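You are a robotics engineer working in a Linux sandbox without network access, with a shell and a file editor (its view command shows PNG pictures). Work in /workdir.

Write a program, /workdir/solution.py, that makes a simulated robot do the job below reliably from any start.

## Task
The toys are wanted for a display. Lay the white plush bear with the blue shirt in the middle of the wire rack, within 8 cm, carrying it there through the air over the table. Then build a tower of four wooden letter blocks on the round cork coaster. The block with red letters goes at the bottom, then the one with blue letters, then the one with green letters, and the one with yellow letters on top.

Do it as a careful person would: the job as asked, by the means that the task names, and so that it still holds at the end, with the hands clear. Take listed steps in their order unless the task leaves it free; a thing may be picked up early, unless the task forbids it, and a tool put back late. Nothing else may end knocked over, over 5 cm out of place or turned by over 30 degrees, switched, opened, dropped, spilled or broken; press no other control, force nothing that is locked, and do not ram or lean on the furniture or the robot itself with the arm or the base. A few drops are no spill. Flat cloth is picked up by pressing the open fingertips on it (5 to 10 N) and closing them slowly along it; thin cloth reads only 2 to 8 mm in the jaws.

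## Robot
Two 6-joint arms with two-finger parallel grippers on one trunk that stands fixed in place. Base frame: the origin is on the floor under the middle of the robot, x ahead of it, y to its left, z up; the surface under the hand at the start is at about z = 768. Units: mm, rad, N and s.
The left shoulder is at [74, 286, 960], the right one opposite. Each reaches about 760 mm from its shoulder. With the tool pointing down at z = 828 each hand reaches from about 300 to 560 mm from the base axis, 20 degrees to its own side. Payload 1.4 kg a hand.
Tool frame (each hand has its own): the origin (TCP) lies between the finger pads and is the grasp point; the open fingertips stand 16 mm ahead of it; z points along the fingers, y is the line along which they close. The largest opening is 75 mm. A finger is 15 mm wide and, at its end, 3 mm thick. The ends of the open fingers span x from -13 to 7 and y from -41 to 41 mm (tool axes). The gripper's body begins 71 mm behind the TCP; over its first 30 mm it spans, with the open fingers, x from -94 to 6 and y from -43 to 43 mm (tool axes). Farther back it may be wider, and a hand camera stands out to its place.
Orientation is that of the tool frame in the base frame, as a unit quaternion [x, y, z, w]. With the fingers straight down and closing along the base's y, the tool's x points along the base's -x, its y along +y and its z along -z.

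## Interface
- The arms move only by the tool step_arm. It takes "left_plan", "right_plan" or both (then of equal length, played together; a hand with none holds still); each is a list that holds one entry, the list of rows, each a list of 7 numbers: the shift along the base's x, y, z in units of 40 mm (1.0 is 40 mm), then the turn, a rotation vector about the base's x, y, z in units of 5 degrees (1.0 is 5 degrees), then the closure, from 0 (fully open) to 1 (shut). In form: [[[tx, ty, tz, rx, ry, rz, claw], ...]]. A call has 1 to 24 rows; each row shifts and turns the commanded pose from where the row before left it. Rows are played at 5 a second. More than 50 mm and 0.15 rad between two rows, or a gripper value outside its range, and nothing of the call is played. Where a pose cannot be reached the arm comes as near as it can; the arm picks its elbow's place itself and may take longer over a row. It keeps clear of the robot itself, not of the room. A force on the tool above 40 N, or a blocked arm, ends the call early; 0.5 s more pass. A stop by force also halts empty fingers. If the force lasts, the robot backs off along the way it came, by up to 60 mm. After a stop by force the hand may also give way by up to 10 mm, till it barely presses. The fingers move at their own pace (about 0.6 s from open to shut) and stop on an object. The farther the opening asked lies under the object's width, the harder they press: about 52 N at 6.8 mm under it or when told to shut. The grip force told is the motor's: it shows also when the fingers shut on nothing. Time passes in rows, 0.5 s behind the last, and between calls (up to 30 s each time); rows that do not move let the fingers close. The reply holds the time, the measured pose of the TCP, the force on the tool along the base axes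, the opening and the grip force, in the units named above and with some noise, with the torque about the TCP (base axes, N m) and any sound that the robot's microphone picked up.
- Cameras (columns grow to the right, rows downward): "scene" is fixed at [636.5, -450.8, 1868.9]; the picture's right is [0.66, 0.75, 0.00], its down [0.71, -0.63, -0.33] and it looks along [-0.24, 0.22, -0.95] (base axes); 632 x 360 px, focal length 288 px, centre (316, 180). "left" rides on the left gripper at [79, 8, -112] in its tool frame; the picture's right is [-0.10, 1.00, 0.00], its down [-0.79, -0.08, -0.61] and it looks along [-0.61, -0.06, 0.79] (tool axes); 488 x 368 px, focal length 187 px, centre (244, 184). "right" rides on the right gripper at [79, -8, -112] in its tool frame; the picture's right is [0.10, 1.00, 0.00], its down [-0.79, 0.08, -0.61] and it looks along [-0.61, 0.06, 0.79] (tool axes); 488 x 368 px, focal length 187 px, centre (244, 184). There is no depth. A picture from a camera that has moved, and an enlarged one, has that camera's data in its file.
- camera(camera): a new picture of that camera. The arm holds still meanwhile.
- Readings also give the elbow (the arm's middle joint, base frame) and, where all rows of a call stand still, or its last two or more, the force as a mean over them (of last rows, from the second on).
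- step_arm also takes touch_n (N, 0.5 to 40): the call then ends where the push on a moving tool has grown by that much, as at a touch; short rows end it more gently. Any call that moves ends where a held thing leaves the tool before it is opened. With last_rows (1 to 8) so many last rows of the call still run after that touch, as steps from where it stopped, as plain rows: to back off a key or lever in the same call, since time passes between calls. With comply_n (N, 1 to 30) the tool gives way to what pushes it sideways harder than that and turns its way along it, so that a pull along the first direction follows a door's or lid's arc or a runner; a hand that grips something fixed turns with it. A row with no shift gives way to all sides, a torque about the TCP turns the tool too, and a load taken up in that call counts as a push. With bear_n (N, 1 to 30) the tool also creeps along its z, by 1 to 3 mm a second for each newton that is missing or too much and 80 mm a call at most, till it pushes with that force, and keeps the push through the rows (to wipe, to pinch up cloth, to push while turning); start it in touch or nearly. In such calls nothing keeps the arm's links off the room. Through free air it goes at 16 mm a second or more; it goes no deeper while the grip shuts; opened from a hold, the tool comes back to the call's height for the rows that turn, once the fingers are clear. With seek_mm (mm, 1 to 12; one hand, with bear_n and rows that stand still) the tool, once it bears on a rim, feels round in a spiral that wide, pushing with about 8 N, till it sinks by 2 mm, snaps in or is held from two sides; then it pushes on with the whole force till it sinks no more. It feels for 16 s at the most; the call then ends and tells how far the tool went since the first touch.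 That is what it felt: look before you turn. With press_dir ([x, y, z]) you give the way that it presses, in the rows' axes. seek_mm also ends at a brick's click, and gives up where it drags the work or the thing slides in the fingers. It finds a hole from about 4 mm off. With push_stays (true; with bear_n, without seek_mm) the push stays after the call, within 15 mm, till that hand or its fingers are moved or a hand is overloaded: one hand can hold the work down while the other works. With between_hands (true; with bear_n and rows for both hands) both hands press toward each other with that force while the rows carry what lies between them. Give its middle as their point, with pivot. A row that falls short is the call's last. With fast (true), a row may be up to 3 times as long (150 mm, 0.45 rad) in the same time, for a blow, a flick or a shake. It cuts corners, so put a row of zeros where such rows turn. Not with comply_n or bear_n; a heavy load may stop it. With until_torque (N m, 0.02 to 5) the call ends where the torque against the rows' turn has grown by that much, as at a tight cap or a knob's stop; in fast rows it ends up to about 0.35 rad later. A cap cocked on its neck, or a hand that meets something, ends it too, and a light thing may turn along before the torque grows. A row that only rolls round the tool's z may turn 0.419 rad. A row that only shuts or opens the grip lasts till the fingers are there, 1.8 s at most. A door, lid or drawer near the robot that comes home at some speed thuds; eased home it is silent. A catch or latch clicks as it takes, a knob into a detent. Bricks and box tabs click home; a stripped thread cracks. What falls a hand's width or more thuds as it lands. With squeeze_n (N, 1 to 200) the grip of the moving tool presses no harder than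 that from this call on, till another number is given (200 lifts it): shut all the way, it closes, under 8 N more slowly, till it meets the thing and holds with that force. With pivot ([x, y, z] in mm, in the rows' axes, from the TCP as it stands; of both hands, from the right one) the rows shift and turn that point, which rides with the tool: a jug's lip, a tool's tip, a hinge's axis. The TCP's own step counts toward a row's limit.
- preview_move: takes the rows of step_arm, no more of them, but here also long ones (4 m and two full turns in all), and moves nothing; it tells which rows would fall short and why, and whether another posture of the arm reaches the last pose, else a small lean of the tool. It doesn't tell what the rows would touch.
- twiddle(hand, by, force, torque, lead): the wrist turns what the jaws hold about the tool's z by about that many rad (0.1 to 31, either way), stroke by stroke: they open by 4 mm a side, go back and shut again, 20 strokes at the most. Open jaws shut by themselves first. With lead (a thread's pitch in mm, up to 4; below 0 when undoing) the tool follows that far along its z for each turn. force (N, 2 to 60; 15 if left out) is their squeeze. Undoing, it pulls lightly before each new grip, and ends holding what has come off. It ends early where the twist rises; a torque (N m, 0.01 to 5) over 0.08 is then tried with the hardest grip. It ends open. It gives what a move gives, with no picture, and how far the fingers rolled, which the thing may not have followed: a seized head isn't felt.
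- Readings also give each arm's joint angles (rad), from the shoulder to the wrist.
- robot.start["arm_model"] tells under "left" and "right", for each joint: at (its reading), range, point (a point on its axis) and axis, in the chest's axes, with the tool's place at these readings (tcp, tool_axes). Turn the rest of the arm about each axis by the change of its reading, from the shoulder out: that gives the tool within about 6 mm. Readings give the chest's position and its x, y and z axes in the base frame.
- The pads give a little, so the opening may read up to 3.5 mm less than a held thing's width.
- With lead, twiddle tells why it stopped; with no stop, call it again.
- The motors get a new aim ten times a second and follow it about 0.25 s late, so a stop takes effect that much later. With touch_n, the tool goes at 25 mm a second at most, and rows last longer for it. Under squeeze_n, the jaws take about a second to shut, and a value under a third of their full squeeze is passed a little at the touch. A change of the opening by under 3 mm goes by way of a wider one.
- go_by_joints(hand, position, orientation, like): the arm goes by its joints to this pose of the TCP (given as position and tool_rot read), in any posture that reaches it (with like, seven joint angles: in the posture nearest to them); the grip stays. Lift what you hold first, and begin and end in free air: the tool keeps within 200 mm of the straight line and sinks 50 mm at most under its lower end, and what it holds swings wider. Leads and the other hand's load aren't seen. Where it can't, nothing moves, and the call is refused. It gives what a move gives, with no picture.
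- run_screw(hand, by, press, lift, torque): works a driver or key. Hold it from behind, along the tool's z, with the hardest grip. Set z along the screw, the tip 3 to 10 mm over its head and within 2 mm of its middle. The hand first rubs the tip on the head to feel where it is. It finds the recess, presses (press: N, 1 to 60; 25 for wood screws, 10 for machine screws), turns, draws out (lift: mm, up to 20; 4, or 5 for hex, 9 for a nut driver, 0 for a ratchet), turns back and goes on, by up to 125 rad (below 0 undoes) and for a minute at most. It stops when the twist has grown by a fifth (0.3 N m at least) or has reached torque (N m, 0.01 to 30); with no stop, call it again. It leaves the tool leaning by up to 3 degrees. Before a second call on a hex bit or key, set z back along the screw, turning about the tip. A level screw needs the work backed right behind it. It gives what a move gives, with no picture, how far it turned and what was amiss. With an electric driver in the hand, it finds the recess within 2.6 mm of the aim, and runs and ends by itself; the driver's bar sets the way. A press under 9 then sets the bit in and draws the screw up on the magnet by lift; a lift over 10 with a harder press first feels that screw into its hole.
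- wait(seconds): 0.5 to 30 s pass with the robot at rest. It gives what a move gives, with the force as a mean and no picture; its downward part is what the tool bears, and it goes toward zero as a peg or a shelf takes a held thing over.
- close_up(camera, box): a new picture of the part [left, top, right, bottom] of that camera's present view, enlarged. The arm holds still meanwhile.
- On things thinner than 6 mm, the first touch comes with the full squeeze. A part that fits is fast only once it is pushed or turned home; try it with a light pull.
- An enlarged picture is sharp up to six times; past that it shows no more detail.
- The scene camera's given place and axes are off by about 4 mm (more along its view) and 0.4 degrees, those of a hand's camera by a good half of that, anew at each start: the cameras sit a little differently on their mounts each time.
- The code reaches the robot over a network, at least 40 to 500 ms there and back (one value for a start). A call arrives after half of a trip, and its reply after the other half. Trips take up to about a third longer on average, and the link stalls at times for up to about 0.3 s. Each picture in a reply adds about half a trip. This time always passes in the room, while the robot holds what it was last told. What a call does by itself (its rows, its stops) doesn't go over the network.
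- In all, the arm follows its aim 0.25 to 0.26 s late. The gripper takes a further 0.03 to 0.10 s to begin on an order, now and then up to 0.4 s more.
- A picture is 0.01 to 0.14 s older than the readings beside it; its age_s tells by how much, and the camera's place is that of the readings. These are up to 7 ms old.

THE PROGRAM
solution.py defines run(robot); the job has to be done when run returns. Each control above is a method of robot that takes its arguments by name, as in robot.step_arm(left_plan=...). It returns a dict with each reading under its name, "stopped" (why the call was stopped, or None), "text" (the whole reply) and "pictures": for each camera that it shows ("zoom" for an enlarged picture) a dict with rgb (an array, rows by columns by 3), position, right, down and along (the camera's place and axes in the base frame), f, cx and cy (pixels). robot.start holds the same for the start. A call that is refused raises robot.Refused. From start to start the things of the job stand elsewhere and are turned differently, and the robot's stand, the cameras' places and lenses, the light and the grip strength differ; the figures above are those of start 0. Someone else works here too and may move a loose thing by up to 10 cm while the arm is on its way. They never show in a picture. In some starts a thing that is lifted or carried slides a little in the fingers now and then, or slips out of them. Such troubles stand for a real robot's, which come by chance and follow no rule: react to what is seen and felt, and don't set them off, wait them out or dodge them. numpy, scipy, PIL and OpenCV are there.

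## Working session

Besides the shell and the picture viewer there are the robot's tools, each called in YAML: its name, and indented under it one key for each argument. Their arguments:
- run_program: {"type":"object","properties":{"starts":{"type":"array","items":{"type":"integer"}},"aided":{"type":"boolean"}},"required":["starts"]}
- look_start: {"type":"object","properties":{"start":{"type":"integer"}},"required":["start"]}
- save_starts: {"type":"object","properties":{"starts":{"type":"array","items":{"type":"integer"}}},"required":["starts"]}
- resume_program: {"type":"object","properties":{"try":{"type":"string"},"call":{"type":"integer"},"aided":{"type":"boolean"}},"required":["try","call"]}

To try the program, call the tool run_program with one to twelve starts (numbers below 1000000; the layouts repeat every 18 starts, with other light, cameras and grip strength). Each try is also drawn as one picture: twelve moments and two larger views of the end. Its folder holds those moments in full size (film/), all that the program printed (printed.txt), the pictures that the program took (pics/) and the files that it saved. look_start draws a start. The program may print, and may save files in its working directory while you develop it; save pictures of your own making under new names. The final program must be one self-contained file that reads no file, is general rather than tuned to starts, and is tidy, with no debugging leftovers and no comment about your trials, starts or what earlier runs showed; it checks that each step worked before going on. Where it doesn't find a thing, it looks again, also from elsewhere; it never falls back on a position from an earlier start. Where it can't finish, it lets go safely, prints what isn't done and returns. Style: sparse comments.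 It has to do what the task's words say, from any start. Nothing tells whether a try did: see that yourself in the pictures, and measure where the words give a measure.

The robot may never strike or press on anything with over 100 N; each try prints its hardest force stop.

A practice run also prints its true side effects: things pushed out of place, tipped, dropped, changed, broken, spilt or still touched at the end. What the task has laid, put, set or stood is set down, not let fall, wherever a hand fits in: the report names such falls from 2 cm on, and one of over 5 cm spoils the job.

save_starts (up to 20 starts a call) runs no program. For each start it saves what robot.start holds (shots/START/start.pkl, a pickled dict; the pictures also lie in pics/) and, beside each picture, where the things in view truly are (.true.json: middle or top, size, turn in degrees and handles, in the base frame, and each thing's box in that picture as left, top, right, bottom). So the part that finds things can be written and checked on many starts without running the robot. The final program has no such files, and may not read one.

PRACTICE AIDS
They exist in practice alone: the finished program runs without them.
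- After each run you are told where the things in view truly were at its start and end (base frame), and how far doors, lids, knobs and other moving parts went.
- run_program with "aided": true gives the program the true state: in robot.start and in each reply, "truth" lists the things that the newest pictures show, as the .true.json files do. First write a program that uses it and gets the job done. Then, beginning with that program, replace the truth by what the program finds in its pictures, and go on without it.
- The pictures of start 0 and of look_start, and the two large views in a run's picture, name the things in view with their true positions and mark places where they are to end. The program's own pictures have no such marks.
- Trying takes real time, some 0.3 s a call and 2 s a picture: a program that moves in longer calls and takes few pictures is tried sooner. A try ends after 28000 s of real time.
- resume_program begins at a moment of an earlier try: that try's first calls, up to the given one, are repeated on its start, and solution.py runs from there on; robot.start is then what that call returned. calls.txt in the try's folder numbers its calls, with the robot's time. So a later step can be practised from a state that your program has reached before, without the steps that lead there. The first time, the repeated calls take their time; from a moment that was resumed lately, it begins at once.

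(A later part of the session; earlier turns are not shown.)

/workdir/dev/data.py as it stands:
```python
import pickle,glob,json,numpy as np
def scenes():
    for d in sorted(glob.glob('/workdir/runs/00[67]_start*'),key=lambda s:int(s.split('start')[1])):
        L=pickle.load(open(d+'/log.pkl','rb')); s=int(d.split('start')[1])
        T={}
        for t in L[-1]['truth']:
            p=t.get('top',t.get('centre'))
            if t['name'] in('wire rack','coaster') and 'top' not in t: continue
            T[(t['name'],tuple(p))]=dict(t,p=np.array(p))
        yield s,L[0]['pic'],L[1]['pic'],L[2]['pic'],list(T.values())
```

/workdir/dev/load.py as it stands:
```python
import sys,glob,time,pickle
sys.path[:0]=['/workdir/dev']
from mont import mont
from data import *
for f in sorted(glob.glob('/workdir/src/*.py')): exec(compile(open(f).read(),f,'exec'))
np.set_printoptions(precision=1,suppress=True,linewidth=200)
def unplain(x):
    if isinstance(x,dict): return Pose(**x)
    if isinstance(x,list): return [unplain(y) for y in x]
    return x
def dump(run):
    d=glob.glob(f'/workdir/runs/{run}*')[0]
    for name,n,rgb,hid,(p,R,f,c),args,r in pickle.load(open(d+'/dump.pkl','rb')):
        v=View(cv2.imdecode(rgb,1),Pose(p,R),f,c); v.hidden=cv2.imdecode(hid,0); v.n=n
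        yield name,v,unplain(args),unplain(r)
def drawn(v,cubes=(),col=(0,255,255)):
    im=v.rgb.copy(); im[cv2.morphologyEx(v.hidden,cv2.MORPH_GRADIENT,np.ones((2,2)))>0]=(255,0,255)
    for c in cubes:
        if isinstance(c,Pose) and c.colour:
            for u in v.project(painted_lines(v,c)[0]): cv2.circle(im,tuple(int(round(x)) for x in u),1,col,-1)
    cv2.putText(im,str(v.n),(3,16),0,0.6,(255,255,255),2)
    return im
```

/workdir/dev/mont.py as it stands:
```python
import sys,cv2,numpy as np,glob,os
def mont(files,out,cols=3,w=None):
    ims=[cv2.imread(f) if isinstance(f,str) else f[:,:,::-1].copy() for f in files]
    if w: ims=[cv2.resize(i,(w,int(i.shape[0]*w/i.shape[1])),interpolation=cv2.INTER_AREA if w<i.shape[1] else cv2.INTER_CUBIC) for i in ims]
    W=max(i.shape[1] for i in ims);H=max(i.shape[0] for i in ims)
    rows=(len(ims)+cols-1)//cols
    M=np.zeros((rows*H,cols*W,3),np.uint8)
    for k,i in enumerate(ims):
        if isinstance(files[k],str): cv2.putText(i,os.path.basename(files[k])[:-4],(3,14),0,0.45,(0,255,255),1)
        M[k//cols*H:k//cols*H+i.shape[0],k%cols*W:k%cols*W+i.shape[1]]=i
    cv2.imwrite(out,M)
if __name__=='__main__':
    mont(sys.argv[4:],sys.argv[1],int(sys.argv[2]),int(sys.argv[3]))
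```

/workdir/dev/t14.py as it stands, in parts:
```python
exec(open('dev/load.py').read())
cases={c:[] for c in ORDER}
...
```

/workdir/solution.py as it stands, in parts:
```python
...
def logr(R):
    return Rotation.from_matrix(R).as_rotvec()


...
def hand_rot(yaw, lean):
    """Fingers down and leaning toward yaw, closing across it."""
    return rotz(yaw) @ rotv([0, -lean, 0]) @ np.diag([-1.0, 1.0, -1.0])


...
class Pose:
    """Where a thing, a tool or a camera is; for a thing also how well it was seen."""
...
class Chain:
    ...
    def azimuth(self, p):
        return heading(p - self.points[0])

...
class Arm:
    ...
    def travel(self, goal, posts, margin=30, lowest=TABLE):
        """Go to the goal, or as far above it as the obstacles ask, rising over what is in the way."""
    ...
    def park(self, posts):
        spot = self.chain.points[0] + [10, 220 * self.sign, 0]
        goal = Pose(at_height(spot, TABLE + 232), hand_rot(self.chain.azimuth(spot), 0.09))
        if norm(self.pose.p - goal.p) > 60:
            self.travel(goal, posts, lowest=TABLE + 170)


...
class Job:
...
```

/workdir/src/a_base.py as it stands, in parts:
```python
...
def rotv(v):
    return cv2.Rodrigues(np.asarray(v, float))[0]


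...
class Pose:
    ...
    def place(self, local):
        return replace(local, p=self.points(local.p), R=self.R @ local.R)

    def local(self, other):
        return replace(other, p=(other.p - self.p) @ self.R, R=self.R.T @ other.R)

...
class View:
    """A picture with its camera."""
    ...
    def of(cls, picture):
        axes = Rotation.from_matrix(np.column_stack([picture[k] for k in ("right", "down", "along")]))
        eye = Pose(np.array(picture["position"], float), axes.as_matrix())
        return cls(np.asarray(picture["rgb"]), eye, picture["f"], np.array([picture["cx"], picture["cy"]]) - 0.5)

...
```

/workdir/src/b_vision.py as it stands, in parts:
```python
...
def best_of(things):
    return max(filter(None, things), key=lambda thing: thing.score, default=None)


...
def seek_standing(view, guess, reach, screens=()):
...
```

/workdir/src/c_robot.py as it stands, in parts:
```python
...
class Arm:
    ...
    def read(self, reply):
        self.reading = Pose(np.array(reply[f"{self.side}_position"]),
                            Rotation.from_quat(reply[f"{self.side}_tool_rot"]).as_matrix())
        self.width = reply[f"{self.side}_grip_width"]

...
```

View /workdir/tmp/m.png

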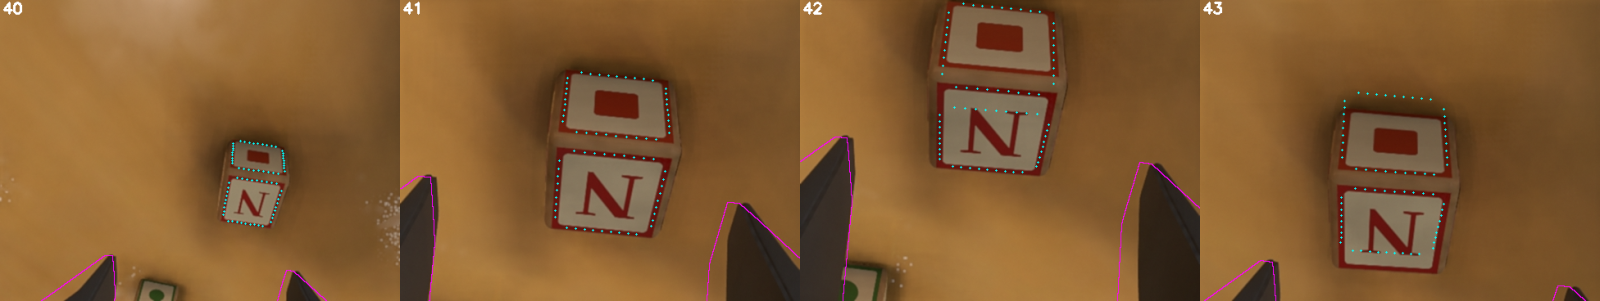

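```bash
cd /workdir && sed -n '82,112p' runs/010_start38/printed.txt | grep -E "red \[|move" | cut -c1-170 | head -14; grep -n -E "true_up d" runs/010_start*/printed.txt | grep -v "s1.00 shift" | grep -v held | awk '{print}' | grep -E " s0\.[0-8]" | cut -c1-150 | head -20
```

```text
   #77 move t=132.6 right rows 24 at [513.3, -217.4, 955.5] w 75.2 F [6.3, 1.0, 1.9] 
   #78 move t=137.7 right rows 22 at [45.5, -489.4, 1017.5] w 75.2 F [0.4, -1.0, 0.4] 
   identify view56 < [341.2 165.  785. ] yaw45 tilt0.0 s0.67> ('red', 'blue', 'green', 'yellow') -> <red [342.9 162.9 790.2] yaw48 tilt0.8 s0.82>
   << plan <red [342.  165.5 785. ] yaw48 tilt0.0 s1.00> [<red [342.  165.5 785. ] yaw48 tilt0.0 s1.00>, <red [342.  165.5 785. ] yaw138 tilt0.0 s1.00>, <red [342.  165.5
>> take_block left <red [342.  165.5 785. ] yaw48 tilt0.0 s1.00> Stance(0.2 < [342.  165.5 791. ] yaw138 tilt5.7 s0.00> w75)
   #91 move t=148.1 left rows 2 at [67.9, 520.0, 999.2] w 75.1 F [0.0, 1.3, 0.2] 
   #92 move t=153.7 left rows 24 at [349.4, 190.5, 886.5] w 75.1 F [-1.8, 1.0, 0.4] 
   #93 move t=155.0 left rows 3 at [344.1, 164.5, 875.2] w 75.1 F [-0.3, -0.2, 1.8] 
   seek_standing view61 <red [342.  165.5 785. ] yaw-42 tilt0.0 s1.00> 50 -> <red [321.7 170.2 789.1] yaw-36 tilt2.3 s0.99>
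   #95 move t=157.3 left rows 5 at [325.5, 172.1, 835.6] w 75.1 F [-0.4, -0.7, 1.0] 
   seek_standing view62 <red [342.  165.5 785. ] yaw-42 tilt0.0 s1.00> 8 -> <red [342.3 166.2 785. ] yaw-42 tilt0.1 s1.00>
   #97 move t=159.4 left rows 5 at [326.8, 171.3, 794.1] w 75.1 F [-0.9, -0.5, 1.2] 
   seek_standing view63 <red [342.  165.5 785. ] yaw-42 tilt0.0 s1.00> 8 -> <red [341.9 165.2 784.3] yaw-42 tilt0.2 s1.00>
   #99 move t=161.7 left rows 4 at [326.7, 171.3, 792.9] w 33.1 F [-3.4, 1.3, 1.8] 
runs/010_start37/printed.txt:21:   true_up d [20.6 14.7  8.3] [ 0.2 -5.   0.4] s0.77 shift [ 8.8 13.1 -4.6] twist [ 3.9 -3.1 -0.8] tool < [ 401.  -194
runs/010_start37/printed.txt:23:   true_up d [  0. -10.   0.] [0. 0. 0.] s1.81 shift [ 8.8  3.1 -4.6] twist [ 3.9 -3.1 -0.8] tool < [ 401.  -204.   92
runs/010_start38/printed.txt:22:   true_up d [ 0. -4.  0.] [0. 0. 0.] s1.83 shift [19.7 -8.9 -6.5] twist [-2.9  4.7 -2.7] tool < [ 368.7 -213.8  925.1
runs/010_start38/printed.txt:62:   true_up d [ 5.8 10.4  7.4] [11.2 -8.9  0.5] s0.81 shift [ 32.3 -29.2  -8.5] twist [ 0.7 -8.1 -4.6] tool < [338.6 16
runs/010_start38/printed.txt:65:   true_up d [-6.9 -3.6 -4.4] [-0.9  2.1  1.7] s0.56 shift [ 27.3 -32.2 -12.5] twist [-0.7 -5.9 -5.6] tool < [334.8 16
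runs/010_start38/printed.txt:68:   true_up d [-0.9 -1.1 -3.7] [-0.6 -1.2 -1.2] s0.78 shift [ 25.5 -32.8 -16.3] twist [ 0.9 -6.3 -5.1] tool < [339.2 16
runs/010_start38/printed.txt:71:   true_up d [-2.6 -3.3  2.8] [-0.  -0.1 -0.1] s0.69 shift [ 22.8 -36.  -13.5] twist [ 1.  -6.3 -5. ] tool < [342.  16
runs/010_start38/printed.txt:74:   true_up d [ 2.3  1.9 -1.2] [-0.1 -0.1 -0.1] s0.75 shift [ 25.  -34.  -14.6] twist [ 1.2 -6.3 -5. ] tool < [343.6 16
runs/010_start38/printed.txt:77:   true_up d [ 2.3  2.2 -2.4] [-0.2 -0.1 -0.3] s0.76 shift [ 27.2 -31.6 -17. ] twist [ 1.5 -6.2 -4.7] tool < [342.7 16
runs/010_start38/printed.txt:80:   true_up d [-3.1 -2.5  0.6] [-0.1 -0.1 -0. ] s0.74 shift [ 24.  -34.  -16.4] twist [ 1.7 -6.2 -4.8] tool < [340.4 16
runs/010_start38/printed.txt:98:   true_up d [20.3 -4.8 -4.1] [-0.4 -2.2 -5.4] s0.99 shift [16.4 -6.1 -3.3] twist [-0.6 -1.9  5.5] tool < [360.1 158.5
runs/010_start39/printed.txt:20:   true_up d [  7.4 -10.1 -12.6] [ 1.2  4.3 -2.6] s0.86 shift [ 9.6 -6.3 -5.5] twist [-3.8  1.6  3. ] tool < [ 357.2 -
runs/010_start39/printed.txt:22:   true_up d [-2. -6.  0.] [0. 0. 0.] s1.83 shift [  7.6 -12.3  -5.5] twist [-3.8  1.6  3. ] tool < [ 355.2 -276.   92
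runs/010_start40/printed.txt:20:   true_up d [ -2.8   7.5 -11.1] [-2.3  1.2  2.1] s0.97 shift [ 6.6  7.7 -1.1] twist [ 0.4  2.5 -2.2] tool < [ 349.8 -
runs/010_start40/printed.txt:22:   true_up d [ -2. -10.   0.] [0. 0. 0.] s1.76 shift [ 4.6 -2.3 -1.1] twist [ 0.4  2.5 -2.2] tool < [ 347.8 -255.   93
runs/010_start40/printed.txt:191:   true_up d [-4.5  3.1 -1.9] [-0.4  2.3 -0.5] s0.96 shift [ 4.6  2.  -2.3] twist [ 0.7  2.7 -2.3] tool < [490.4 -66.
runs/010_start41/printed.txt:20:   true_up d [-12.3  -6.6 -17.8] [-3.4  2.7  2.3] s0.98 shift [-0.1 -2.1 -5.4] twist [-0.4  4.3 -2.3] tool < [ 280.3 -
runs/010_start41/printed.txt:22:   true_up d [-4.  0.  0.] [0. 0. 0.] s1.75 shift [-4.1 -2.1 -5.4] twist [-0.4  4.3 -2.3] tool < [ 276.3 -200.1  924.9
runs/010_start41/printed.txt:99:   true_up d [3.4 9.3 1.1] [ 2.2 -1.   0.5] s0.96 shift [-5.1  4.4 -1. ] twist [-1.7  1.2  0.6] tool < [ 268.7   14.5 
runs/010_start41/printed.txt:194:   true_up d [-0.9  3.3  0.8] [0.6 1.1 0.1] s0.88 shift [-2.2 -0.6 -2.6] twist [-1.8  0.1  0.2] tool < [ 232.2   32.5
```

```bash
cd /workdir && ls runs/010_start38/pics | sed -n 75,90p | paste -sd' '; cat > dev/t15.py <<'E'
exec(open('dev/load.py').read())
import json
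fs=sorted(glob.glob('runs/010_start38/pics/*zoom*.json'))
for name,v,a,r in dump('010_start38'):
    if name=='seek_standing' and 40<=v.n<=48:
        j=json.load(open(fs[v.n-1])); j['rgb']=v.rgb
        raw=View.of(j); g=v.eye.local(r); best=None
        for tl in np.arange(-0.3,0.31,0.1):
            gg=raw.eye.place(g); gg=replace(gg,R=rotv(tl*raw.eye.R[:,0])@gg.R)
            best=best_of([best,seek_standing(raw,gg,12)])
        print(v.n,j.get('age_s'),'cam',raw.eye.p,np.degrees(np.arcsin(raw.eye.R[2,2])).round(1),'block in read frame',best.p,np.degrees(best.R[:2,2]),'%.2f'%best.score)
E
python3 dev/t15.py; sed -n '63,81p' runs/010_start38/printed.txt | grep move | cut -c1-120
```

```text
063_zoom.json 063_zoom.png 065_zoom.json 065_zoom.png 066_zoom.json 066_zoom.png 067_zoom.json 067_zoom.png 068_zoom.json 068_zoom.png 073_zoom.json 073_zoom.png 076_zoom.json 076_zoom.png 078_zoom.json 078_zoom.png
40 0.05 cam [246.4  94.7 965.6] -31.1 block in read frame [314.6 205.9 803.1] [-2. -6.] 1.00
41 0.035 cam [239.3 105.9 922.9] -34.0 block in read frame [311.3 202.3 802.1] [-2.1 -6.7] 1.00
42 0.035 cam [234.2 106.4 913.4] -33.8 block in read frame [304.6 191.7 793.2] [-1.1 -5.2] 1.00
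43 0.034 cam [236.4 106.2 925.8] -31.0 block in read frame [310.6 195.9 801.8] [-1.8 -6.6] 1.00
44 0.028 cam [238.7 108.  921.2] -30.2 block in read frame [310.7 195.9 801.7] [-1.9 -6.7] 1.00
45 0.054 cam [244.2 109.3 930.1] -29.4 block in read frame [311.  197.8 800.7] [-2.  -6.4] 1.00
46 0.041 cam [245.9 110.2 918. ] -30.8 block in read frame [311.2 197.2 800.9] [-2.1 -6.4] 1.00
47 0.027 cam [244.  106.3 912.7] -32.2 block in read frame [311.1 196.  801.9] [-2.1 -6.5] 1.00
48 0.045 cam [244.7 105.4 925.4] -30.3 block in read frame [311.4 196.7 802.6] [-2.  -6.4] 1.00
   #65 move t=117.2 right rows 1 at [307.1, 197.3, 849.9] w 75.2 F [5.1, 11.2, 0.4] 
   #67 move t=118.8 right rows 1 at [313.6, 196.7, 846.0] w 75.2 F [-0.3, -1.1, 0.5] 
   #69 move t=120.3 right rows 1 at [318.4, 198.1, 856.6] w 75.2 F [-6.9, -13.1, -1.8] 
   #71 move t=122.0 right rows 2 at [318.0, 199.8, 841.7] w 75.2 F [-5.8, -10.4, -1.8] 
   #73 move t=123.4 right rows 1 at [316.0, 195.9, 835.3] w 75.2 F [7.2, 14.6, -0.4] 
   #75 move t=125.6 right rows 2 at [315.6, 196.7, 850.5] w 75.2 F [7.5, 12.5, 0.3] 
```

```bash
cd /workdir && cat > dev/c5.py <<'E'

import pickle,re
def run(robot):
    job=Job(robot)
    for a in job.arms: a.park([])
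    a=job.arms[0]; out=[]
    def rows(poses):
        last=a.aim; R=[]
        for p in poses:
            R.append(np.r_[(p.p-last.p)/40,np.degrees(logr(p.R@last.R.T))/5,0].tolist()); last=p
        return R
    a.travel(Pose(np.array([330.,200,940]),hand_rot(-0.3,0.25)),[])
    first=True
    for x,y in ((205,113),(205,40),(205,-60),(205,200),(205,300),(240,113),(240,200),(240,300),(170,0),(170,100),(275,200),(275,300)):
        for rel in (0,0.7,-0.7):
            for lean in (0.0,0.25,0.5):
                R=hand_rot(a.chain.azimuth(np.array([x,y,0.]))+rel,lean)
                P=[Pose(np.array([x,y,z],float),R) for z in np.arange(960,770,-10)]
                r=robot.preview_move(left_plan=[rows(P)])
                if first: print({k:v for k,v in r.items()}); first=False
                out.append((x,y,rel,lean,R,r['text']))
    pickle.dump(out,open('prev.pkl','wb'))
E
cat src/*.py dev/c5.py > solution.py
```

```text
(no output)
```

run_program:
  starts: [41]
  aided: true

```text
start 41: the program ran to its end; ended at 34 s after 111 calls; force stops 0; side effects: none; picture: runs/011_start41/film.png
truly, at the start (base frame, mm): plush toy middle [287.0, -203.0, 797.0]; wire rack top [407.0, -500.0, 778.0], turned -40.0 degrees; letter block middle [208.0, 109.0, 785.0], turned 27.0 degrees; coaster top [243.0, -34.0, 774.0], turned -146.0 degrees; letter block middle [361.0, -63.0, 785.0], turned 1.0 degrees; letter block middle [341.0, 204.0, 785.0], turned 123.0 degrees; letter block middle [389.0, 27.0, 785.0], turned 140.0 degrees; coaster middle [243.0, -34.0, 771.0], turned -146.0 degrees; wire rack middle [407.0, -500.0, 823.0], turned -42.0 degrees; network plug A middle [711.0, -57.0, 774.0], turned 110.0 degrees
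truly, at the end (base frame, mm): plush toy middle [287.0, -203.0, 797.0]; wire rack top [407.0, -500.0, 778.0], turned -40.0 degrees; letter block middle [208.0, 109.0, 785.0], turned 27.0 degrees; coaster top [243.0, -34.0, 774.0], turned -146.0 degrees; letter block middle [361.0, -63.0, 785.0], turned 1.0 degrees; letter block middle [341.0, 204.0, 785.0], turned 123.0 degrees; letter block middle [389.0, 27.0, 785.0], turned 140.0 degrees; coaster middle [243.0, -34.0, 771.0], turned -146.0 degrees; wire rack middle [407.0, -500.0, 823.0], turned -42.0 degrees
{'stopped': None, 'text': "left hand would fall short: row 14, 15, 16, 17, 18, 19 (row 14: the arm would meet the robot's body; short by 8.0 mm and 0.0 rad; no clear posture reaches the last pose from here; it does with the tool turned by [-0.157, 0.209, 0.0] rad about the base axes)", 'left hand would fall short': "row 14, 15, 16, 17, 18, 19 (row 14: the arm would meet the robot's body; short by 8.0 mm and 0.0 rad; no clear posture reaches the last pose from here; it does with the tool turned by [-0.157, 0.209, 0.0] rad about the base axes)", 'truth': [{'name': 'plush toy', 'centre': [287.0, -203.0, 797.0], 'corners': [[359.0, -151.0, 804.0], [320.0, -118.0, 796.0], [216.0, -235.0, 802.0], [274.0, -281.0, 802.0]], 'top_z': 837.0}, {'name': 'wire rack', 'top': [407.0, -500.0, 778.0], 'size': [280.0, 240.0], 'yaw': -40.0}, {'name': 'letter block', 'centre': [208.0, 109.0, 785.0], 'size': [34.0, 34.0, 34.0], 'yaw': 27.0, 'tilt': 0, 'foot_top_z': [768.0, 802.0]}, {'name': 'coaster', 'top': [243.0, -34.0, 774.0], 'size': [80.0, 80.0], 'yaw': -146.0}, {'name': 'letter block', 'centre': [361.0, -63.0, 785.0], 'size': [34.0, 34.0, 34.0], 'yaw': 1.0, 'tilt': 0, 'foot_top_z': [768.0, 802.0]}, {'name': 'letter block',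 'centre': [341.0, 204.0, 785.0], 'size': [34.0, 34.0, 34.0], 'yaw': 123.0, 'tilt': 0, 'foot_top_z': [768.0, 802.0]}, {'name': 'letter block', 'centre': [389.0, 27.0, 785.0], 'size': [34.0, 34.0, 34.0], 'yaw': 140.0, 'tilt': 0, 'foot_top_z': [768.0, 802.0]}, {'name': 'coaster', 'centre': [243.0, -34.0, 771.0], 'size': [100.0, 100.0, 6.0], 'yaw': -146.0, 'tilt': 0, 'foot_top_z': [768.0, 774.0]}, {'name': 'wire rack', 'centre': [407.0, -500.0, 823.0], 'size': [327.0, 292.0, 112.0], 'yaw': -42.0, 'tilt': 0, 'foot_top_z': [767.0, 879.0]}], 'pictures': {}}
```

```bash
cd /workdir && wc -l src/*.py && cat src/a_base.py && cat dev/build.sh dev/debug.py dev/sum.py
```

```text
  178 src/a_base.py
  279 src/b_vision.py
  281 src/c_robot.py
  474 src/d_job.py
 1212 total
"""Lay the plush bear in the wire rack, then stack four letter blocks on the coaster."""
import copy
from contextlib import suppress
from dataclasses import dataclass, replace

import cv2
import numpy as np
from scipy.ndimage import gaussian_filter1d, maximum_filter
from scipy.spatial.transform import Rotation

ORDER = ("red", "blue", "green", "yellow")
TABLE = 768.0
UP = np.array([0.0, 0.0, 1.0])
OPEN = 75.0

# Parts of the table to search, as (x0, y0, x1, y1).
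FRONT, RIGHT_AND_FRONT, IN_REACH = (130, -420, 670, 400), (130, -900, 730, 400), (100, -950, 780, 950)

# Shapes of the things, in mm.
SIDE, HALF = 34.0, 17.0
PANEL, FRAME = 12.65, 13.6  # half widths on a block's face: the pale panel, the painted line round it
COASTER_R, COASTER_H = 50.0, 6.0
RACK_FLOOR, RACK_TOP, RACK_HALF = 10.0, 113.0, (160.0, 143.0)
RACK_WIRES = ((-116, -32, 32, 116), (-97, -12, 12, 97))
NECK_Z = 30.0

# Weights on log(r, g, b) under which a block's paint is darker than its panel and its wood.
INK = {"red": (-0.8, 1, 0), "blue": (1, 0, -0.5), "green": (1, -0.7, 0), "yellow": (1.5, -2.5, 1)}
# log(r, g, b) of the paint less that of the panel.
PAINT = {"red": (-0.25, -1.45, -1.4), "blue": (-1.5, -0.83, -0.1),
         "green": (-1.2, -0.52, -0.92), "yellow": (-0.01, -0.1, -1.25)}


class Setback(Exception):
    """A step did not work out: look again and go on from what is there."""


# ---------------------------------------------------------------- geometry

def norm(v):
    return float(np.linalg.norm(v))


def rotv(v):
    return cv2.Rodrigues(np.asarray(v, float))[0]


def logr(R):
    return Rotation.from_matrix(R).as_rotvec()


def rotz(a):
    return rotv(a * UP)


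def heading(v):
    return float(np.arctan2(v[1], v[0]))


def wrap(a, period=2 * np.pi):
    return (a + period / 2) % period - period / 2


def at_height(p, z):
    return np.array([p[0], p[1], z], float)


def hand_rot(yaw, lean):
    """Fingers down and leaning toward yaw, closing across it."""
    return rotz(yaw) @ rotv([0, -lean, 0]) @ np.diag([-1.0, 1.0, -1.0])


def squared(R, like):
    """The same cube's axes, named so that they lie nearest to the given ones."""
    options = R @ Rotation.create_group("O").as_matrix()
    return options[(options * like).sum((1, 2)).argmax()]


def grid(*axes):
    return np.stack(np.meshgrid(*axes, indexing="ij"), -1).reshape(-1, len(axes))


def around(p, r):
    return p[0] - r, p[1] - r, p[0] + r, p[1] + r


@dataclass(eq=False)
class Pose:
    """Where a thing, a tool or a camera is; for a thing also how well it was seen."""
    p: np.ndarray
    R: np.ndarray
    score: float = 0.0
    colour: str = None

    @property
    def yaw(self):
        return heading(self.R[:, 0])

    def apart(self, other):
        return norm((self.p - other.p)[:2])

    def angle(self, other):
        return norm(logr(self.R @ other.R.T))

    def raised(self, by):
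        return replace(self, p=self.p + by * UP)

    def turned(self, by):
        return replace(self, R=self.R @ rotz(by))

    def points(self, local):
        return self.p + np.asarray(local) @ self.R.T

    def place(self, local):
        return replace(local, p=self.points(local.p), R=self.R @ local.R)

    def local(self, other):
        return replace(other, p=(other.p - self.p) @ self.R, R=self.R.T @ other.R)

    def inverse(self):
        return Pose(-self.p @ self.R, self.R.T)


class View:
    """A picture with its camera."""

    def __init__(self, rgb, eye, f, centre):
        self.rgb, self.eye, self.f, self.centre = rgb, eye, f, centre
        self.log = np.log(rgb.astype(np.float32) + 20)
        self.size = np.array(rgb.shape[1::-1])
        self.hidden = np.zeros(rgb.shape[:2], np.uint8)

    @classmethod
    def of(cls, picture):
        axes = Rotation.from_matrix(np.column_stack([picture[k] for k in ("right", "down", "along")]))
        eye = Pose(np.array(picture["position"], float), axes.as_matrix())
        return cls(np.asarray(picture["rgb"]), eye, picture["f"], np.array([picture["cx"], picture["cy"]]) - 0.5)

    def project(self, P):
        d = (P - self.eye.p) @ self.eye.R
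        return self.centre + self.f * d[..., :2] / np.maximum(d[..., 2:], 1)

    def scale(self, p):
        return self.f / max((p - self.eye.p) @ self.eye.R[:, 2], 1)

    def shows(self, P, margin=0):
        uv = self.project(P)
        u, v = np.moveaxis(np.clip(uv, 0, self.size - 1).astype(int), -1, 0)
        return ((uv >= margin) & (uv <= self.size - 1 - margin)).all(-1) & (self.hidden[v, u] == 0)

    def hiding(self, shapes):
        """The same view without what lies behind these convex shapes."""
        view = copy.copy(self)
        view.hidden = self.hidden.copy()
        for points in shapes:
            outline = cv2.convexHull(self.project(points).astype(np.int32))
            cv2.fillConvexPoly(view.hidden, outline, 1)
        return view

    def sample(self, img, P):
        uv = self.project(P).astype(np.float32)
        rows = uv.reshape(-1, uv.shape[-2], 2)
        out = cv2.remap(img, rows, None, cv2.INTER_LINEAR, borderMode=cv2.BORDER_REPLICATE)
        return out.reshape(uv.shape[:-1] + img.shape[2:])

    def from_above(self, area, z, res):
        """The log picture laid on the level z over area (x0, y0, x1, y1), and the place of each pixel."""
        x, y = np.arange(area[0], area[2], res), np.arange(area[1], area[3], res)
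        P = np.stack(np.broadcast_arrays(x[None, :], y[:, None], float(z)), -1)
        shrink = min(self.scale(P.mean((0, 1))) * res, 12)
        img = cv2.GaussianBlur(self.log, (0, 0), 0.35 * shrink) if shrink > 1.5 else self.log
        return self.sample(img, P), P

    def onto(self, p, z):
        """Where the line of sight through p meets the level z."""
        return self.eye.p + (p - self.eye.p) * (z - self.eye.p[2]) / (p[2] - self.eye.p[2])


#!/bin/sh
cd /workdir; cat src/*.py > solution.py; [ "$1" = final ] || cat dev/debug.py >> solution.py; python3 -c "exec(compile(open('solution.py').read(),'s','exec'))"


# ======== development tracing
import pickle, time, functools, traceback
np.set_printoptions(precision=1, suppress=True, linewidth=170)
Pose.__repr__ = lambda s: "<%s %s yaw%.0f tilt%.1f s%.2f>" % (s.colour or "", s.p, np.degrees(s.yaw), np.degrees(np.arccos(min(1, abs(s.R[2, 2])))), s.score)
Arm.__repr__ = lambda s: s.side
View.__repr__ = lambda s: "view%d" % getattr(s, "n", -1)
Stance.__repr__ = lambda s: "Stance(%.1f %s w%.0f)" % (s.cost, s.tool, s.width)
_N = [0]; _T = [0.0]; _DUMP = []
def _short(a):
    return "[%d]" % len(a) if isinstance(a, (list, np.ndarray)) and len(a) > 4 else repr(a)
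def _trace(owner, name, dump=False, quiet=False):
    f = getattr(owner, name) if owner else globals()[name]
    @functools.wraps(f)
    def g(*a, **k):
        args = copy.deepcopy([x for x in a if not isinstance(x, View)]) if dump else None
        if owner is Job and not quiet: print(">>", name, *[_short(x) for x in a[1:]])
        r = f(*a, **k)
        if owner is not Job or r is not None: print("   %s%s" % ("<< " if owner is Job else "", name), *[_short(x) for x in a[(1 if owner else 0):][:3]], "->", r)
        if dump:
            v = a[0]; _DUMP.append((name, getattr(v, "n", -1), cv2.imencode(".png", v.rgb)[1], cv2.imencode(".png", v.hidden)[1], (v.eye.p, v.eye.R, v.f, v.centre), _plain(args), _plain(r)))
        return r
    setattr(owner, name, g) if owner else globals().__setitem__(name, g)
def _plain(x):
    if isinstance(x, Pose): return dict(p=x.p, R=x.R, score=x.score, colour=x.colour)
    if isinstance(x, (list, tuple)): return [_plain(y) for y in x]
    return x
_crop = Camera.crop
def _c(s, *a):
    v = _crop(s, *a); _N[0] += 1; v.n = _N[0]; return v
Camera.crop = _c
for n in ("seek_standing", "seek_coaster", "find_rack", "find_bear", "find_coaster", "shows_bear", "identify"): _trace(None, n, True)
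for n in ("survey", "lay_bear", "take_bear", "stack", "take_block", "set_on", "set_aside", "inspect", "lower"): _trace(Job, n)
for n in ("plan",): _trace(Job, n, quiet=True)
_held = Job.held
def _h(s, arm, view=None):
    try:
        r = _held(s, arm, view); print("   held", view, r, "in tool", arm.load.block.p); return r
    finally:
        if view: _DUMP.append(("held", view.n, cv2.imencode(".png", view.rgb)[1], cv2.imencode(".png", view.hidden)[1], (view.eye.p, view.eye.R, view.f, view.centre), _plain([arm.pose.place(arm.load.block), arm.pose]), None))
Job.held = _h
_tu = Arm.true_up
def _t(s, seen, known):
    d = known.p - seen.p; a = np.degrees(logr(known.R @ seen.R.T)); _tu(s, seen, known)
    print("   true_up d", d, a, "s%.2f" % seen.score, "shift", s.shift, "twist", np.degrees(logr(s.twist)), *(("held", s.pose.place(s.load.block)) if s.load and s.load.block else ("tool", s.pose)))
Arm.true_up = _t
class _Spy:
    def __init__(s, r): s.r = r; s.start = r.start; s.Refused = r.Refused; s.calls = 0
    def close_up(s, **k): s.calls += 1; return s.r.close_up(**k)
    def step_arm(s, **k):
        s.calls += 1
        r = s.r.step_arm(**k); side = "left" if "left_plan" in k else "right"
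        print("   #%d move t=%.1f %s rows %d at %s w %.1f F %s" % (s.calls, r["t"], side, len(k[side + "_plan"][0]), r[side + "_position"], r[side + "_grip_width"], r[side + "_force"]), r["stopped"] or "",
              *[l for l in r["text"].split("\n") if any(w in l.lower() for w in ("sound", "heard", "short", "reach", "command"))])
        return r
_run = run
def run(robot):
    t0 = time.time(); c0 = time.process_time()
    try: _run(_Spy(robot))
    finally:
        pickle.dump(_DUMP, open("dump.pkl", "wb")); print("real %.0f s, cpu %.0f s, %d pictures" % (time.time() - t0, time.process_time() - c0, _N[0]))
import sys,glob,re
for d in sorted(glob.glob(f'/workdir/runs/{sys.argv[1]}_*')):
    L=open(d+'/printed.txt').read().split('\n'); print('==',d.split('/')[-1],L[-2][:60])
    for i,l in enumerate(L):
        if l.startswith(('Looking','Not done','Traceback','>> inspect','>> set_aside')) or re.search('(?i)sound|heard',l) or ('stopped' in l and 'as was asked' not in l): print('  ',i+1,l[:230])
    print('   rack',[l.split('->')[1].split(' s')[-1][:4] if 'None' not in l else None for l in L if 'find_rack' in l])
```

```bash
cd /workdir && cat src/b_vision.py
```

```text
# ---------------------------------------------------------------- seeing

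def filtered(img, kernel):
    return cv2.filter2D(img.astype(np.float32), -1, kernel.astype(np.float32), borderType=cv2.BORDER_CONSTANT)


def blurred(img, sigma):
    return cv2.GaussianBlur(img, (0, 0), sigma)


def kernel_axes(reach, res, yaw=0.0):
    n = int(reach / res) + 1
    y, x = np.mgrid[-n:n + 1, -n:n + 1] * res
    return x * np.cos(yaw) + y * np.sin(yaw), y * np.cos(yaw) - x * np.sin(yaw)


def unit_sum(mask):
    return mask / mask.sum()


def best_of(things):
    return max(filter(None, things), key=lambda thing: thing.score, default=None)


def best_pixel(score):
    return np.unravel_index(score.argmax(), score.shape)


def solve_pose(view, thing, prior, sigma, X, X_along, X_seen, weight, span):
    """Shift and turn a thing so that its edge points X fall on the edges seen at X_seen."""
    tangent = view.project(X_along) - view.project(X)
    normal = tangent[:, ::-1] * [-1, 1] / np.linalg.norm(tangent, axis=1)[:, None] / view.scale(thing.p)
    seen, local = view.project(X_seen), (X - thing.p) @ thing.R
    p, R, stiffness = thing.p, thing.R, np.repeat(sigma, 3) ** -2.0
    for i in range(5):
        Y = p + local @ R.T
        c = (Y - view.eye.p) @ view.eye.R
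        error = ((seen - view.project(Y)) * normal).sum(1)
        G = (np.c_[normal, -(normal * c[:, :2]).sum(1) / c[:, 2]] * view.f / c[:, 2:]) @ view.eye.R.T
        J = np.c_[G, np.cross(Y - p, G)]
        w = weight / (1 + (error / max(span * 0.6 * 0.75 ** i, 0.2)) ** 2) ** 2 / (0.3 * span) ** 2
        pull = stiffness * np.r_[prior.p - p, logr(prior.R @ R.T)]
        step = np.linalg.solve(J.T @ (J * w[:, None]) + np.diag(stiffness), J.T @ (w * error) + pull)
        p, R = p + step[:3], rotv(step[3:]) @ R
    return Pose(p, R, colour=thing.colour), np.abs(error)


# For each of a cube's 24 painted lines: its face's normal, the way out from the face's middle, its own way.
LINES = np.array([(a * np.eye(3)[i], b * np.eye(3)[j], np.eye(3)[3 - i - j])
                  for i in range(3) for j in range(3) if i != j for a in (1, -1) for b in (1, -1)])


def painted_lines(view, cube, count=9):
    """Points on the lines that face the camera, with the ways out and along at each."""
    normal, out, along = (LINES @ cube.R.T).transpose(1, 0, 2)
    ray = view.eye.p - cube.p - HALF * normal
    facing = (ray * normal).sum(1) > 0.2 * np.linalg.norm(ray, axis=1)
    normal, out, along = (np.repeat(v[facing], count, 0) for v in (normal, out, along))
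    t = np.tile(np.linspace(-10, 10, count), facing.sum())[:, None]
    return cube.p + HALF * normal + FRAME * out + t * along, out, along


def in_sight(view, X, screens):
    """Which points are in the picture and not behind one of the screening cubes."""
    free = view.shows(X, 4)
    for cube in screens:
        start, ray = (view.eye.p - cube.p) @ cube.R, (X - view.eye.p) @ cube.R + 1e-9
        a, b = (-HALF - 1 - start) / ray, (HALF + 1 - start) / ray
        enter, leave = np.minimum(a, b).max(-1), np.maximum(a, b).min(-1)
        free &= ~((enter < leave) & (enter < 0.98))
    return free


def paint_colour(view, cube, screens=()):
    X, out, _ = painted_lines(view, cube)
    free = in_sight(view, X, screens)
    if free.sum() < 6:
        return None
    paint = np.median((view.sample(view.log, X) - view.sample(view.log, X - 2.6 * out))[free], 0)
    likeness = {c: paint @ PAINT[c] / norm(PAINT[c]) / max(norm(paint), 1e-6) for c in ORDER}
    colour = max(likeness, key=likeness.get)
    return colour if likeness[colour] > 0.93 and norm(paint) > 0.15 else None


def fit_cube(view, guess, screens=(), sigma=(30, 0.2)):
    """Fit a block to its painted lines. The score is the share of them that it explains."""
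    ink = view.log @ np.float32(INK[guess.colour])
    cube, step = guess, 0.1
    for span in (3.0, 2.2, 1.5, 0.8, 0.6):
        X, out, along = painted_lines(view, cube)
        free = in_sight(view, X, screens)
        if free.sum() < 18:
            return None
        X, out, along, n = X[free], out[free], along[free], round(span / step)
        across = X[:, None] + np.arange(-n - 25, n + 26)[:, None] * step * out[:, None]
        profile = np.median([view.sample(ink, across + e * along[:, None]) for e in (-0.9, 0, 0.9)], 0)
        width = max(0.35 if span < 1 else 0.5, 0.5 / view.scale(cube.p))
        slope = gaussian_filter1d(profile, width / step, order=1, mode="nearest") / step
        line = np.sqrt(np.maximum(-slope[:, 15:16 + 2 * n], 0) * np.maximum(slope[:, 35:36 + 2 * n], 0))
        peak, strength = line.argmax(1), line.max(1)
        ok = (peak > 0) & (peak < 2 * n) & (strength > 0.03)
        if ok.sum() < 14:
            return None
        seen = X + (peak[:, None] - n) * step * out
        cube, error = solve_pose(view, cube, guess, sigma, X[ok], (X + along)[ok], seen[ok],
                                 np.minimum(strength[ok] / 0.2, 1), span)
    cube.score = (error < 0.3).sum() / len(X)
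    return cube if cube.score > 0.55 and paint_colour(view, cube, screens) == guess.colour else None


def seek_cube(view, guess, shifts, turns, screens=(), sigma=(30, 0.2)):
    """Try a block at all these shifts and turns from the guess, and fit the likeliest."""
    ink = blurred(view.log @ np.float32(INK[guess.colour]), 0.45 * view.scale(guess.p))
    tries = []
    for turn in turns:
        R = rotv(turn) @ guess.R
        X, out, _ = painted_lines(view, Pose(guess.p, R), 3)
        for part in np.array_split(shifts, len(shifts) // 8000 + 1):
            P = X + part[:, None]
            line = view.sample(ink, P)
            depth = np.minimum(view.sample(ink, P - 2.4 * out), view.sample(ink, P + 2.2 * out) + 0.1) - line
            score = (np.clip(depth, -0.1, 0.3) * in_sight(view, P, screens)).sum(1)
            tries += [Pose(guess.p + part[i], R, score[i], guess.colour) for i in np.argsort(-score)[:4]]
    fits = []
    for start in sorted(tries, key=lambda t: -t.score)[:6]:
        cube = fit_cube(view, start, screens, sigma)
        if cube:
            fits.append(cube)
            if cube.score > 0.85:
                break
    return best_of(fits)


def seek_standing(view, guess, reach, screens=()):
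    ray = (guess.p - view.eye.p) / norm(guess.p - view.eye.p)
    a = np.cross(ray, view.eye.R[:, 0])
    a /= norm(a)
    steps = np.arange(-reach, reach + 1, 1.6)
    shifts = grid(steps, steps, (-9, 0, 9)) @ np.array([a, np.cross(ray, a), ray])
    return seek_cube(view, guess, shifts, [t * UP for t in (-0.1, 0, 0.1)], screens)


def find_squares(view, area):
    """Places that look like the top of a block: a pale square in a darker rim."""
    res = 1.25
    log, P = view.from_above(area, TABLE + SIDE, res)
    pale = log.min(2)
    best, yaws = np.zeros(pale.shape, np.float32), np.zeros(pale.shape)
    for yaw in np.radians(np.arange(0, 90, 5)):
        sides = []
        for way in (yaw, yaw + np.pi / 2):
            u, v = kernel_axes(12, res, way)
            inner, rim = (unit_sum((abs(v) < 10.5) * np.exp(-((u - r) / 1.1) ** 2)) for r in (-1.25, 1.25))
            edge, out = filtered(pale, inner - rim), rotz(way)[:2, 0] / res
            sides += [(edge, out), (-edge, -out)]
        for half in (12.2, 13.3, 14.5):
            score = np.min([cv2.warpAffine(edge, np.c_[np.eye(2), -half * out], pale.shape[::-1])
                            for edge, out in sides], 0)
            yaws[score > best] = yaw
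            best = np.maximum(best, score)
    best[~view.shows(P, 10)] = 0
    peaks = np.nonzero((best == maximum_filter(best, 21)) & (best > 0.16))
    found = [Pose(p, rotz(yaw), s) for p, yaw, s in zip(P[peaks], yaws[peaks], best[peaks])]
    return sorted(found, key=lambda t: -t.score)[:6]


def identify(view, block, colours):
    """The best fit of a block of any of these colours to a guessed one."""
    fits = [fit_cube(view, replace(block, colour=colour), sigma=(40, 0.1)) for colour in colours]
    return best_of(fit for fit in fits if fit and abs(fit.p[2] - block.p[2]) < 60)


def find_coaster(view, area):
    res = 1.0
    log, P = view.from_above(area, TABLE + COASTER_H, res)
    grey = log.mean(2)
    grain = np.abs(blurred(grey, 0.8) - blurred(grey, 2.5))
    grain = cv2.medianBlur(np.clip(grain * 2000, 0, 255).astype(np.uint8), 9) / 2000
    warm = blurred(log[..., 0] - log[..., 2], 2) > 0.2
    cork = (np.clip((grain - 0.008) / 0.012, 0, 1) * warm * view.shows(P))[::2, ::2]
    r = np.hypot(*kernel_axes(COASTER_R + 16, 2 * res))
    score = filtered(cork, unit_sum((r > 22) & (r < COASTER_R - 2)) - unit_sum((r > COASTER_R + 4) & (r < COASTER_R + 16)))
    i = best_pixel(score)
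    return Pose(P[::2, ::2][i], np.eye(3), score[i]) if score[i] > 0.3 else None


def fit_coaster(view, guess, screens=()):
    """Fit the rim, where the cork's grain ends."""
    grey = view.log.mean(2)
    coaster, step = guess, 0.4
    angles = np.linspace(0, 2 * np.pi, 60, endpoint=False)[:, None] + np.linspace(-0.1, 0.1, 15)
    for span in (8.0, 5.0, 3.0, 2.0):
        out = np.stack([np.cos(angles), np.sin(angles), 0 * angles], -1) @ coaster.R.T
        X = coaster.p + COASTER_R * out
        X -= COASTER_H * coaster.R[:, 2] * (((view.eye.p - X) * out).sum(-1, keepdims=True) > 0)
        n = round(span / step)
        arcs = view.sample(grey, X[:, :, None] + np.arange(-n - 10, n + 11)[:, None] * step * out[:, :, None])
        grain = np.log(np.abs(np.diff(arcs, axis=1)).mean(1) + 0.008)
        edge = -gaussian_filter1d(grain, 1.2 / step, order=1, mode="nearest")[:, 10:-10] / step
        X, out, peak = X[:, 7], out[:, 7], edge.argmax(1)
        ok = (peak > 0) & (peak < 2 * n) & (edge.max(1) > 0.12) & in_sight(view, X, screens)
        if ok.sum() < 20:
            return None
        seen = X + (peak[:, None] - n) * step * out
        coaster, error = solve_pose(view, coaster, guess, (20, 0.03), X[ok], (X + np.cross(UP, out))[ok], seen[ok],
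                                    np.ones(ok.sum()), span)
    coaster.score = (error < 1).sum() / len(X)
    return coaster if coaster.score > 0.35 else None


def seek_coaster(view, guess, reach, screens=()):
    fit = fit_coaster(view, guess, screens)
    if reach > 8 and (not fit or fit.score < 0.7):
        starts = [replace(guess, p=guess.p + 11 * rotz(a)[:, 0]) for a in np.arange(6) * np.pi / 3]
        fit = best_of([fit] + [fit_coaster(view, start, screens) for start in starts])
    return fit


def find_rack(view, area, yaws=np.radians(np.arange(0, 180, 2))):
    """Match the eight wires of the rack's floor."""
    res = 2.0
    log, P = view.from_above(area, TABLE + RACK_FLOOR, res)
    wire = sum(np.abs(c - cv2.medianBlur(c, 5)) + np.abs(c - blurred(c, 3))
               for c in (log.mean(2), log[..., 2] - log[..., 0]))
    wire = np.minimum(wire / 0.25, 1) * view.shows(P, 3)
    best = None
    for yaw in yaws:
        u, v = kernel_axes(200, res, yaw)
        sets = []
        for across, along, wires, length in ((u, v, RACK_WIRES[0], 135), (v, u, RACK_WIRES[1], 150)):
            off = np.min([abs(across - w) for w in wires], 0) + 99 * (abs(along) > length)
            sets.append(filtered(wire, unit_sum(off < 3) - unit_sum((off > 7) & (off < 13))))
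        score = np.minimum(*sets)
        i = best_pixel(score)
        if best is None or score[i] > best.score:
            best = Pose(P[i], rotz(yaw), score[i])
    return best if best.score > 0.13 else None


def is_shirt(log):
    return log[..., 0] - log[..., 2] < -0.45


def is_fur(log):
    return (abs(log[..., 0] - log[..., 2]) < 0.35) & (log.min(-1) > np.log(70)) & (log.max(-1) < np.log(255))


def find_bear(view, area, floor=TABLE):
    """The bear's neck, with x toward its feet."""
    res = 2.0
    log, P = view.from_above(area, floor + NECK_Z + 8, res)
    shown = view.shows(P)
    blue, fur = cv2.medianBlur((is_shirt(log) & shown).astype(np.uint8), 3), is_fur(log) & shown
    best = None
    for yaw in np.radians(np.arange(0, 360, 6)):
        u, v = kernel_axes(95, res, yaw)
        shirt = (u > 2) & (u < 48) & (abs(v) < 29)
        arms = np.hypot(u - 29, abs(v) - 46) < 15
        head = np.hypot(u + 36, v)
        legs = (u > 58) & (u < 84) & (abs(v) < 25)
        beside = (head > 44) & (head < 52) & (u < -12) & (u > -55)
        dressed = filtered(blue, unit_sum(shirt) + 0.4 * unit_sum(arms) - unit_sum(head < 35) - 0.5 * unit_sum(legs))
        furry = filtered(fur, unit_sum(head < 37) + 0.4 * unit_sum(legs) - 0.4 * unit_sum(beside))
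        score = dressed + 0.6 * furry - 9 * (dressed < 0.5)
        i = best_pixel(score)
        if best is None or score[i] > best.score:
            best = Pose(at_height(P[i], floor + NECK_Z), rotz(yaw), score[i])
    return best if best.score > 1.0 else None




def shows_bear(view, bear):
    """Whether shirt and head are where they would be."""
    shirt = view.sample(view.log, bear.points(box_points((20, 44), (-8, 8), (12, 16), 4)))
    head = view.sample(view.log, bear.points(box_points((-50, -25), (-12, 12), (28, 32), 6)))
    return is_shirt(shirt).mean() > 0.15 and is_fur(head).mean() > 0.4
```

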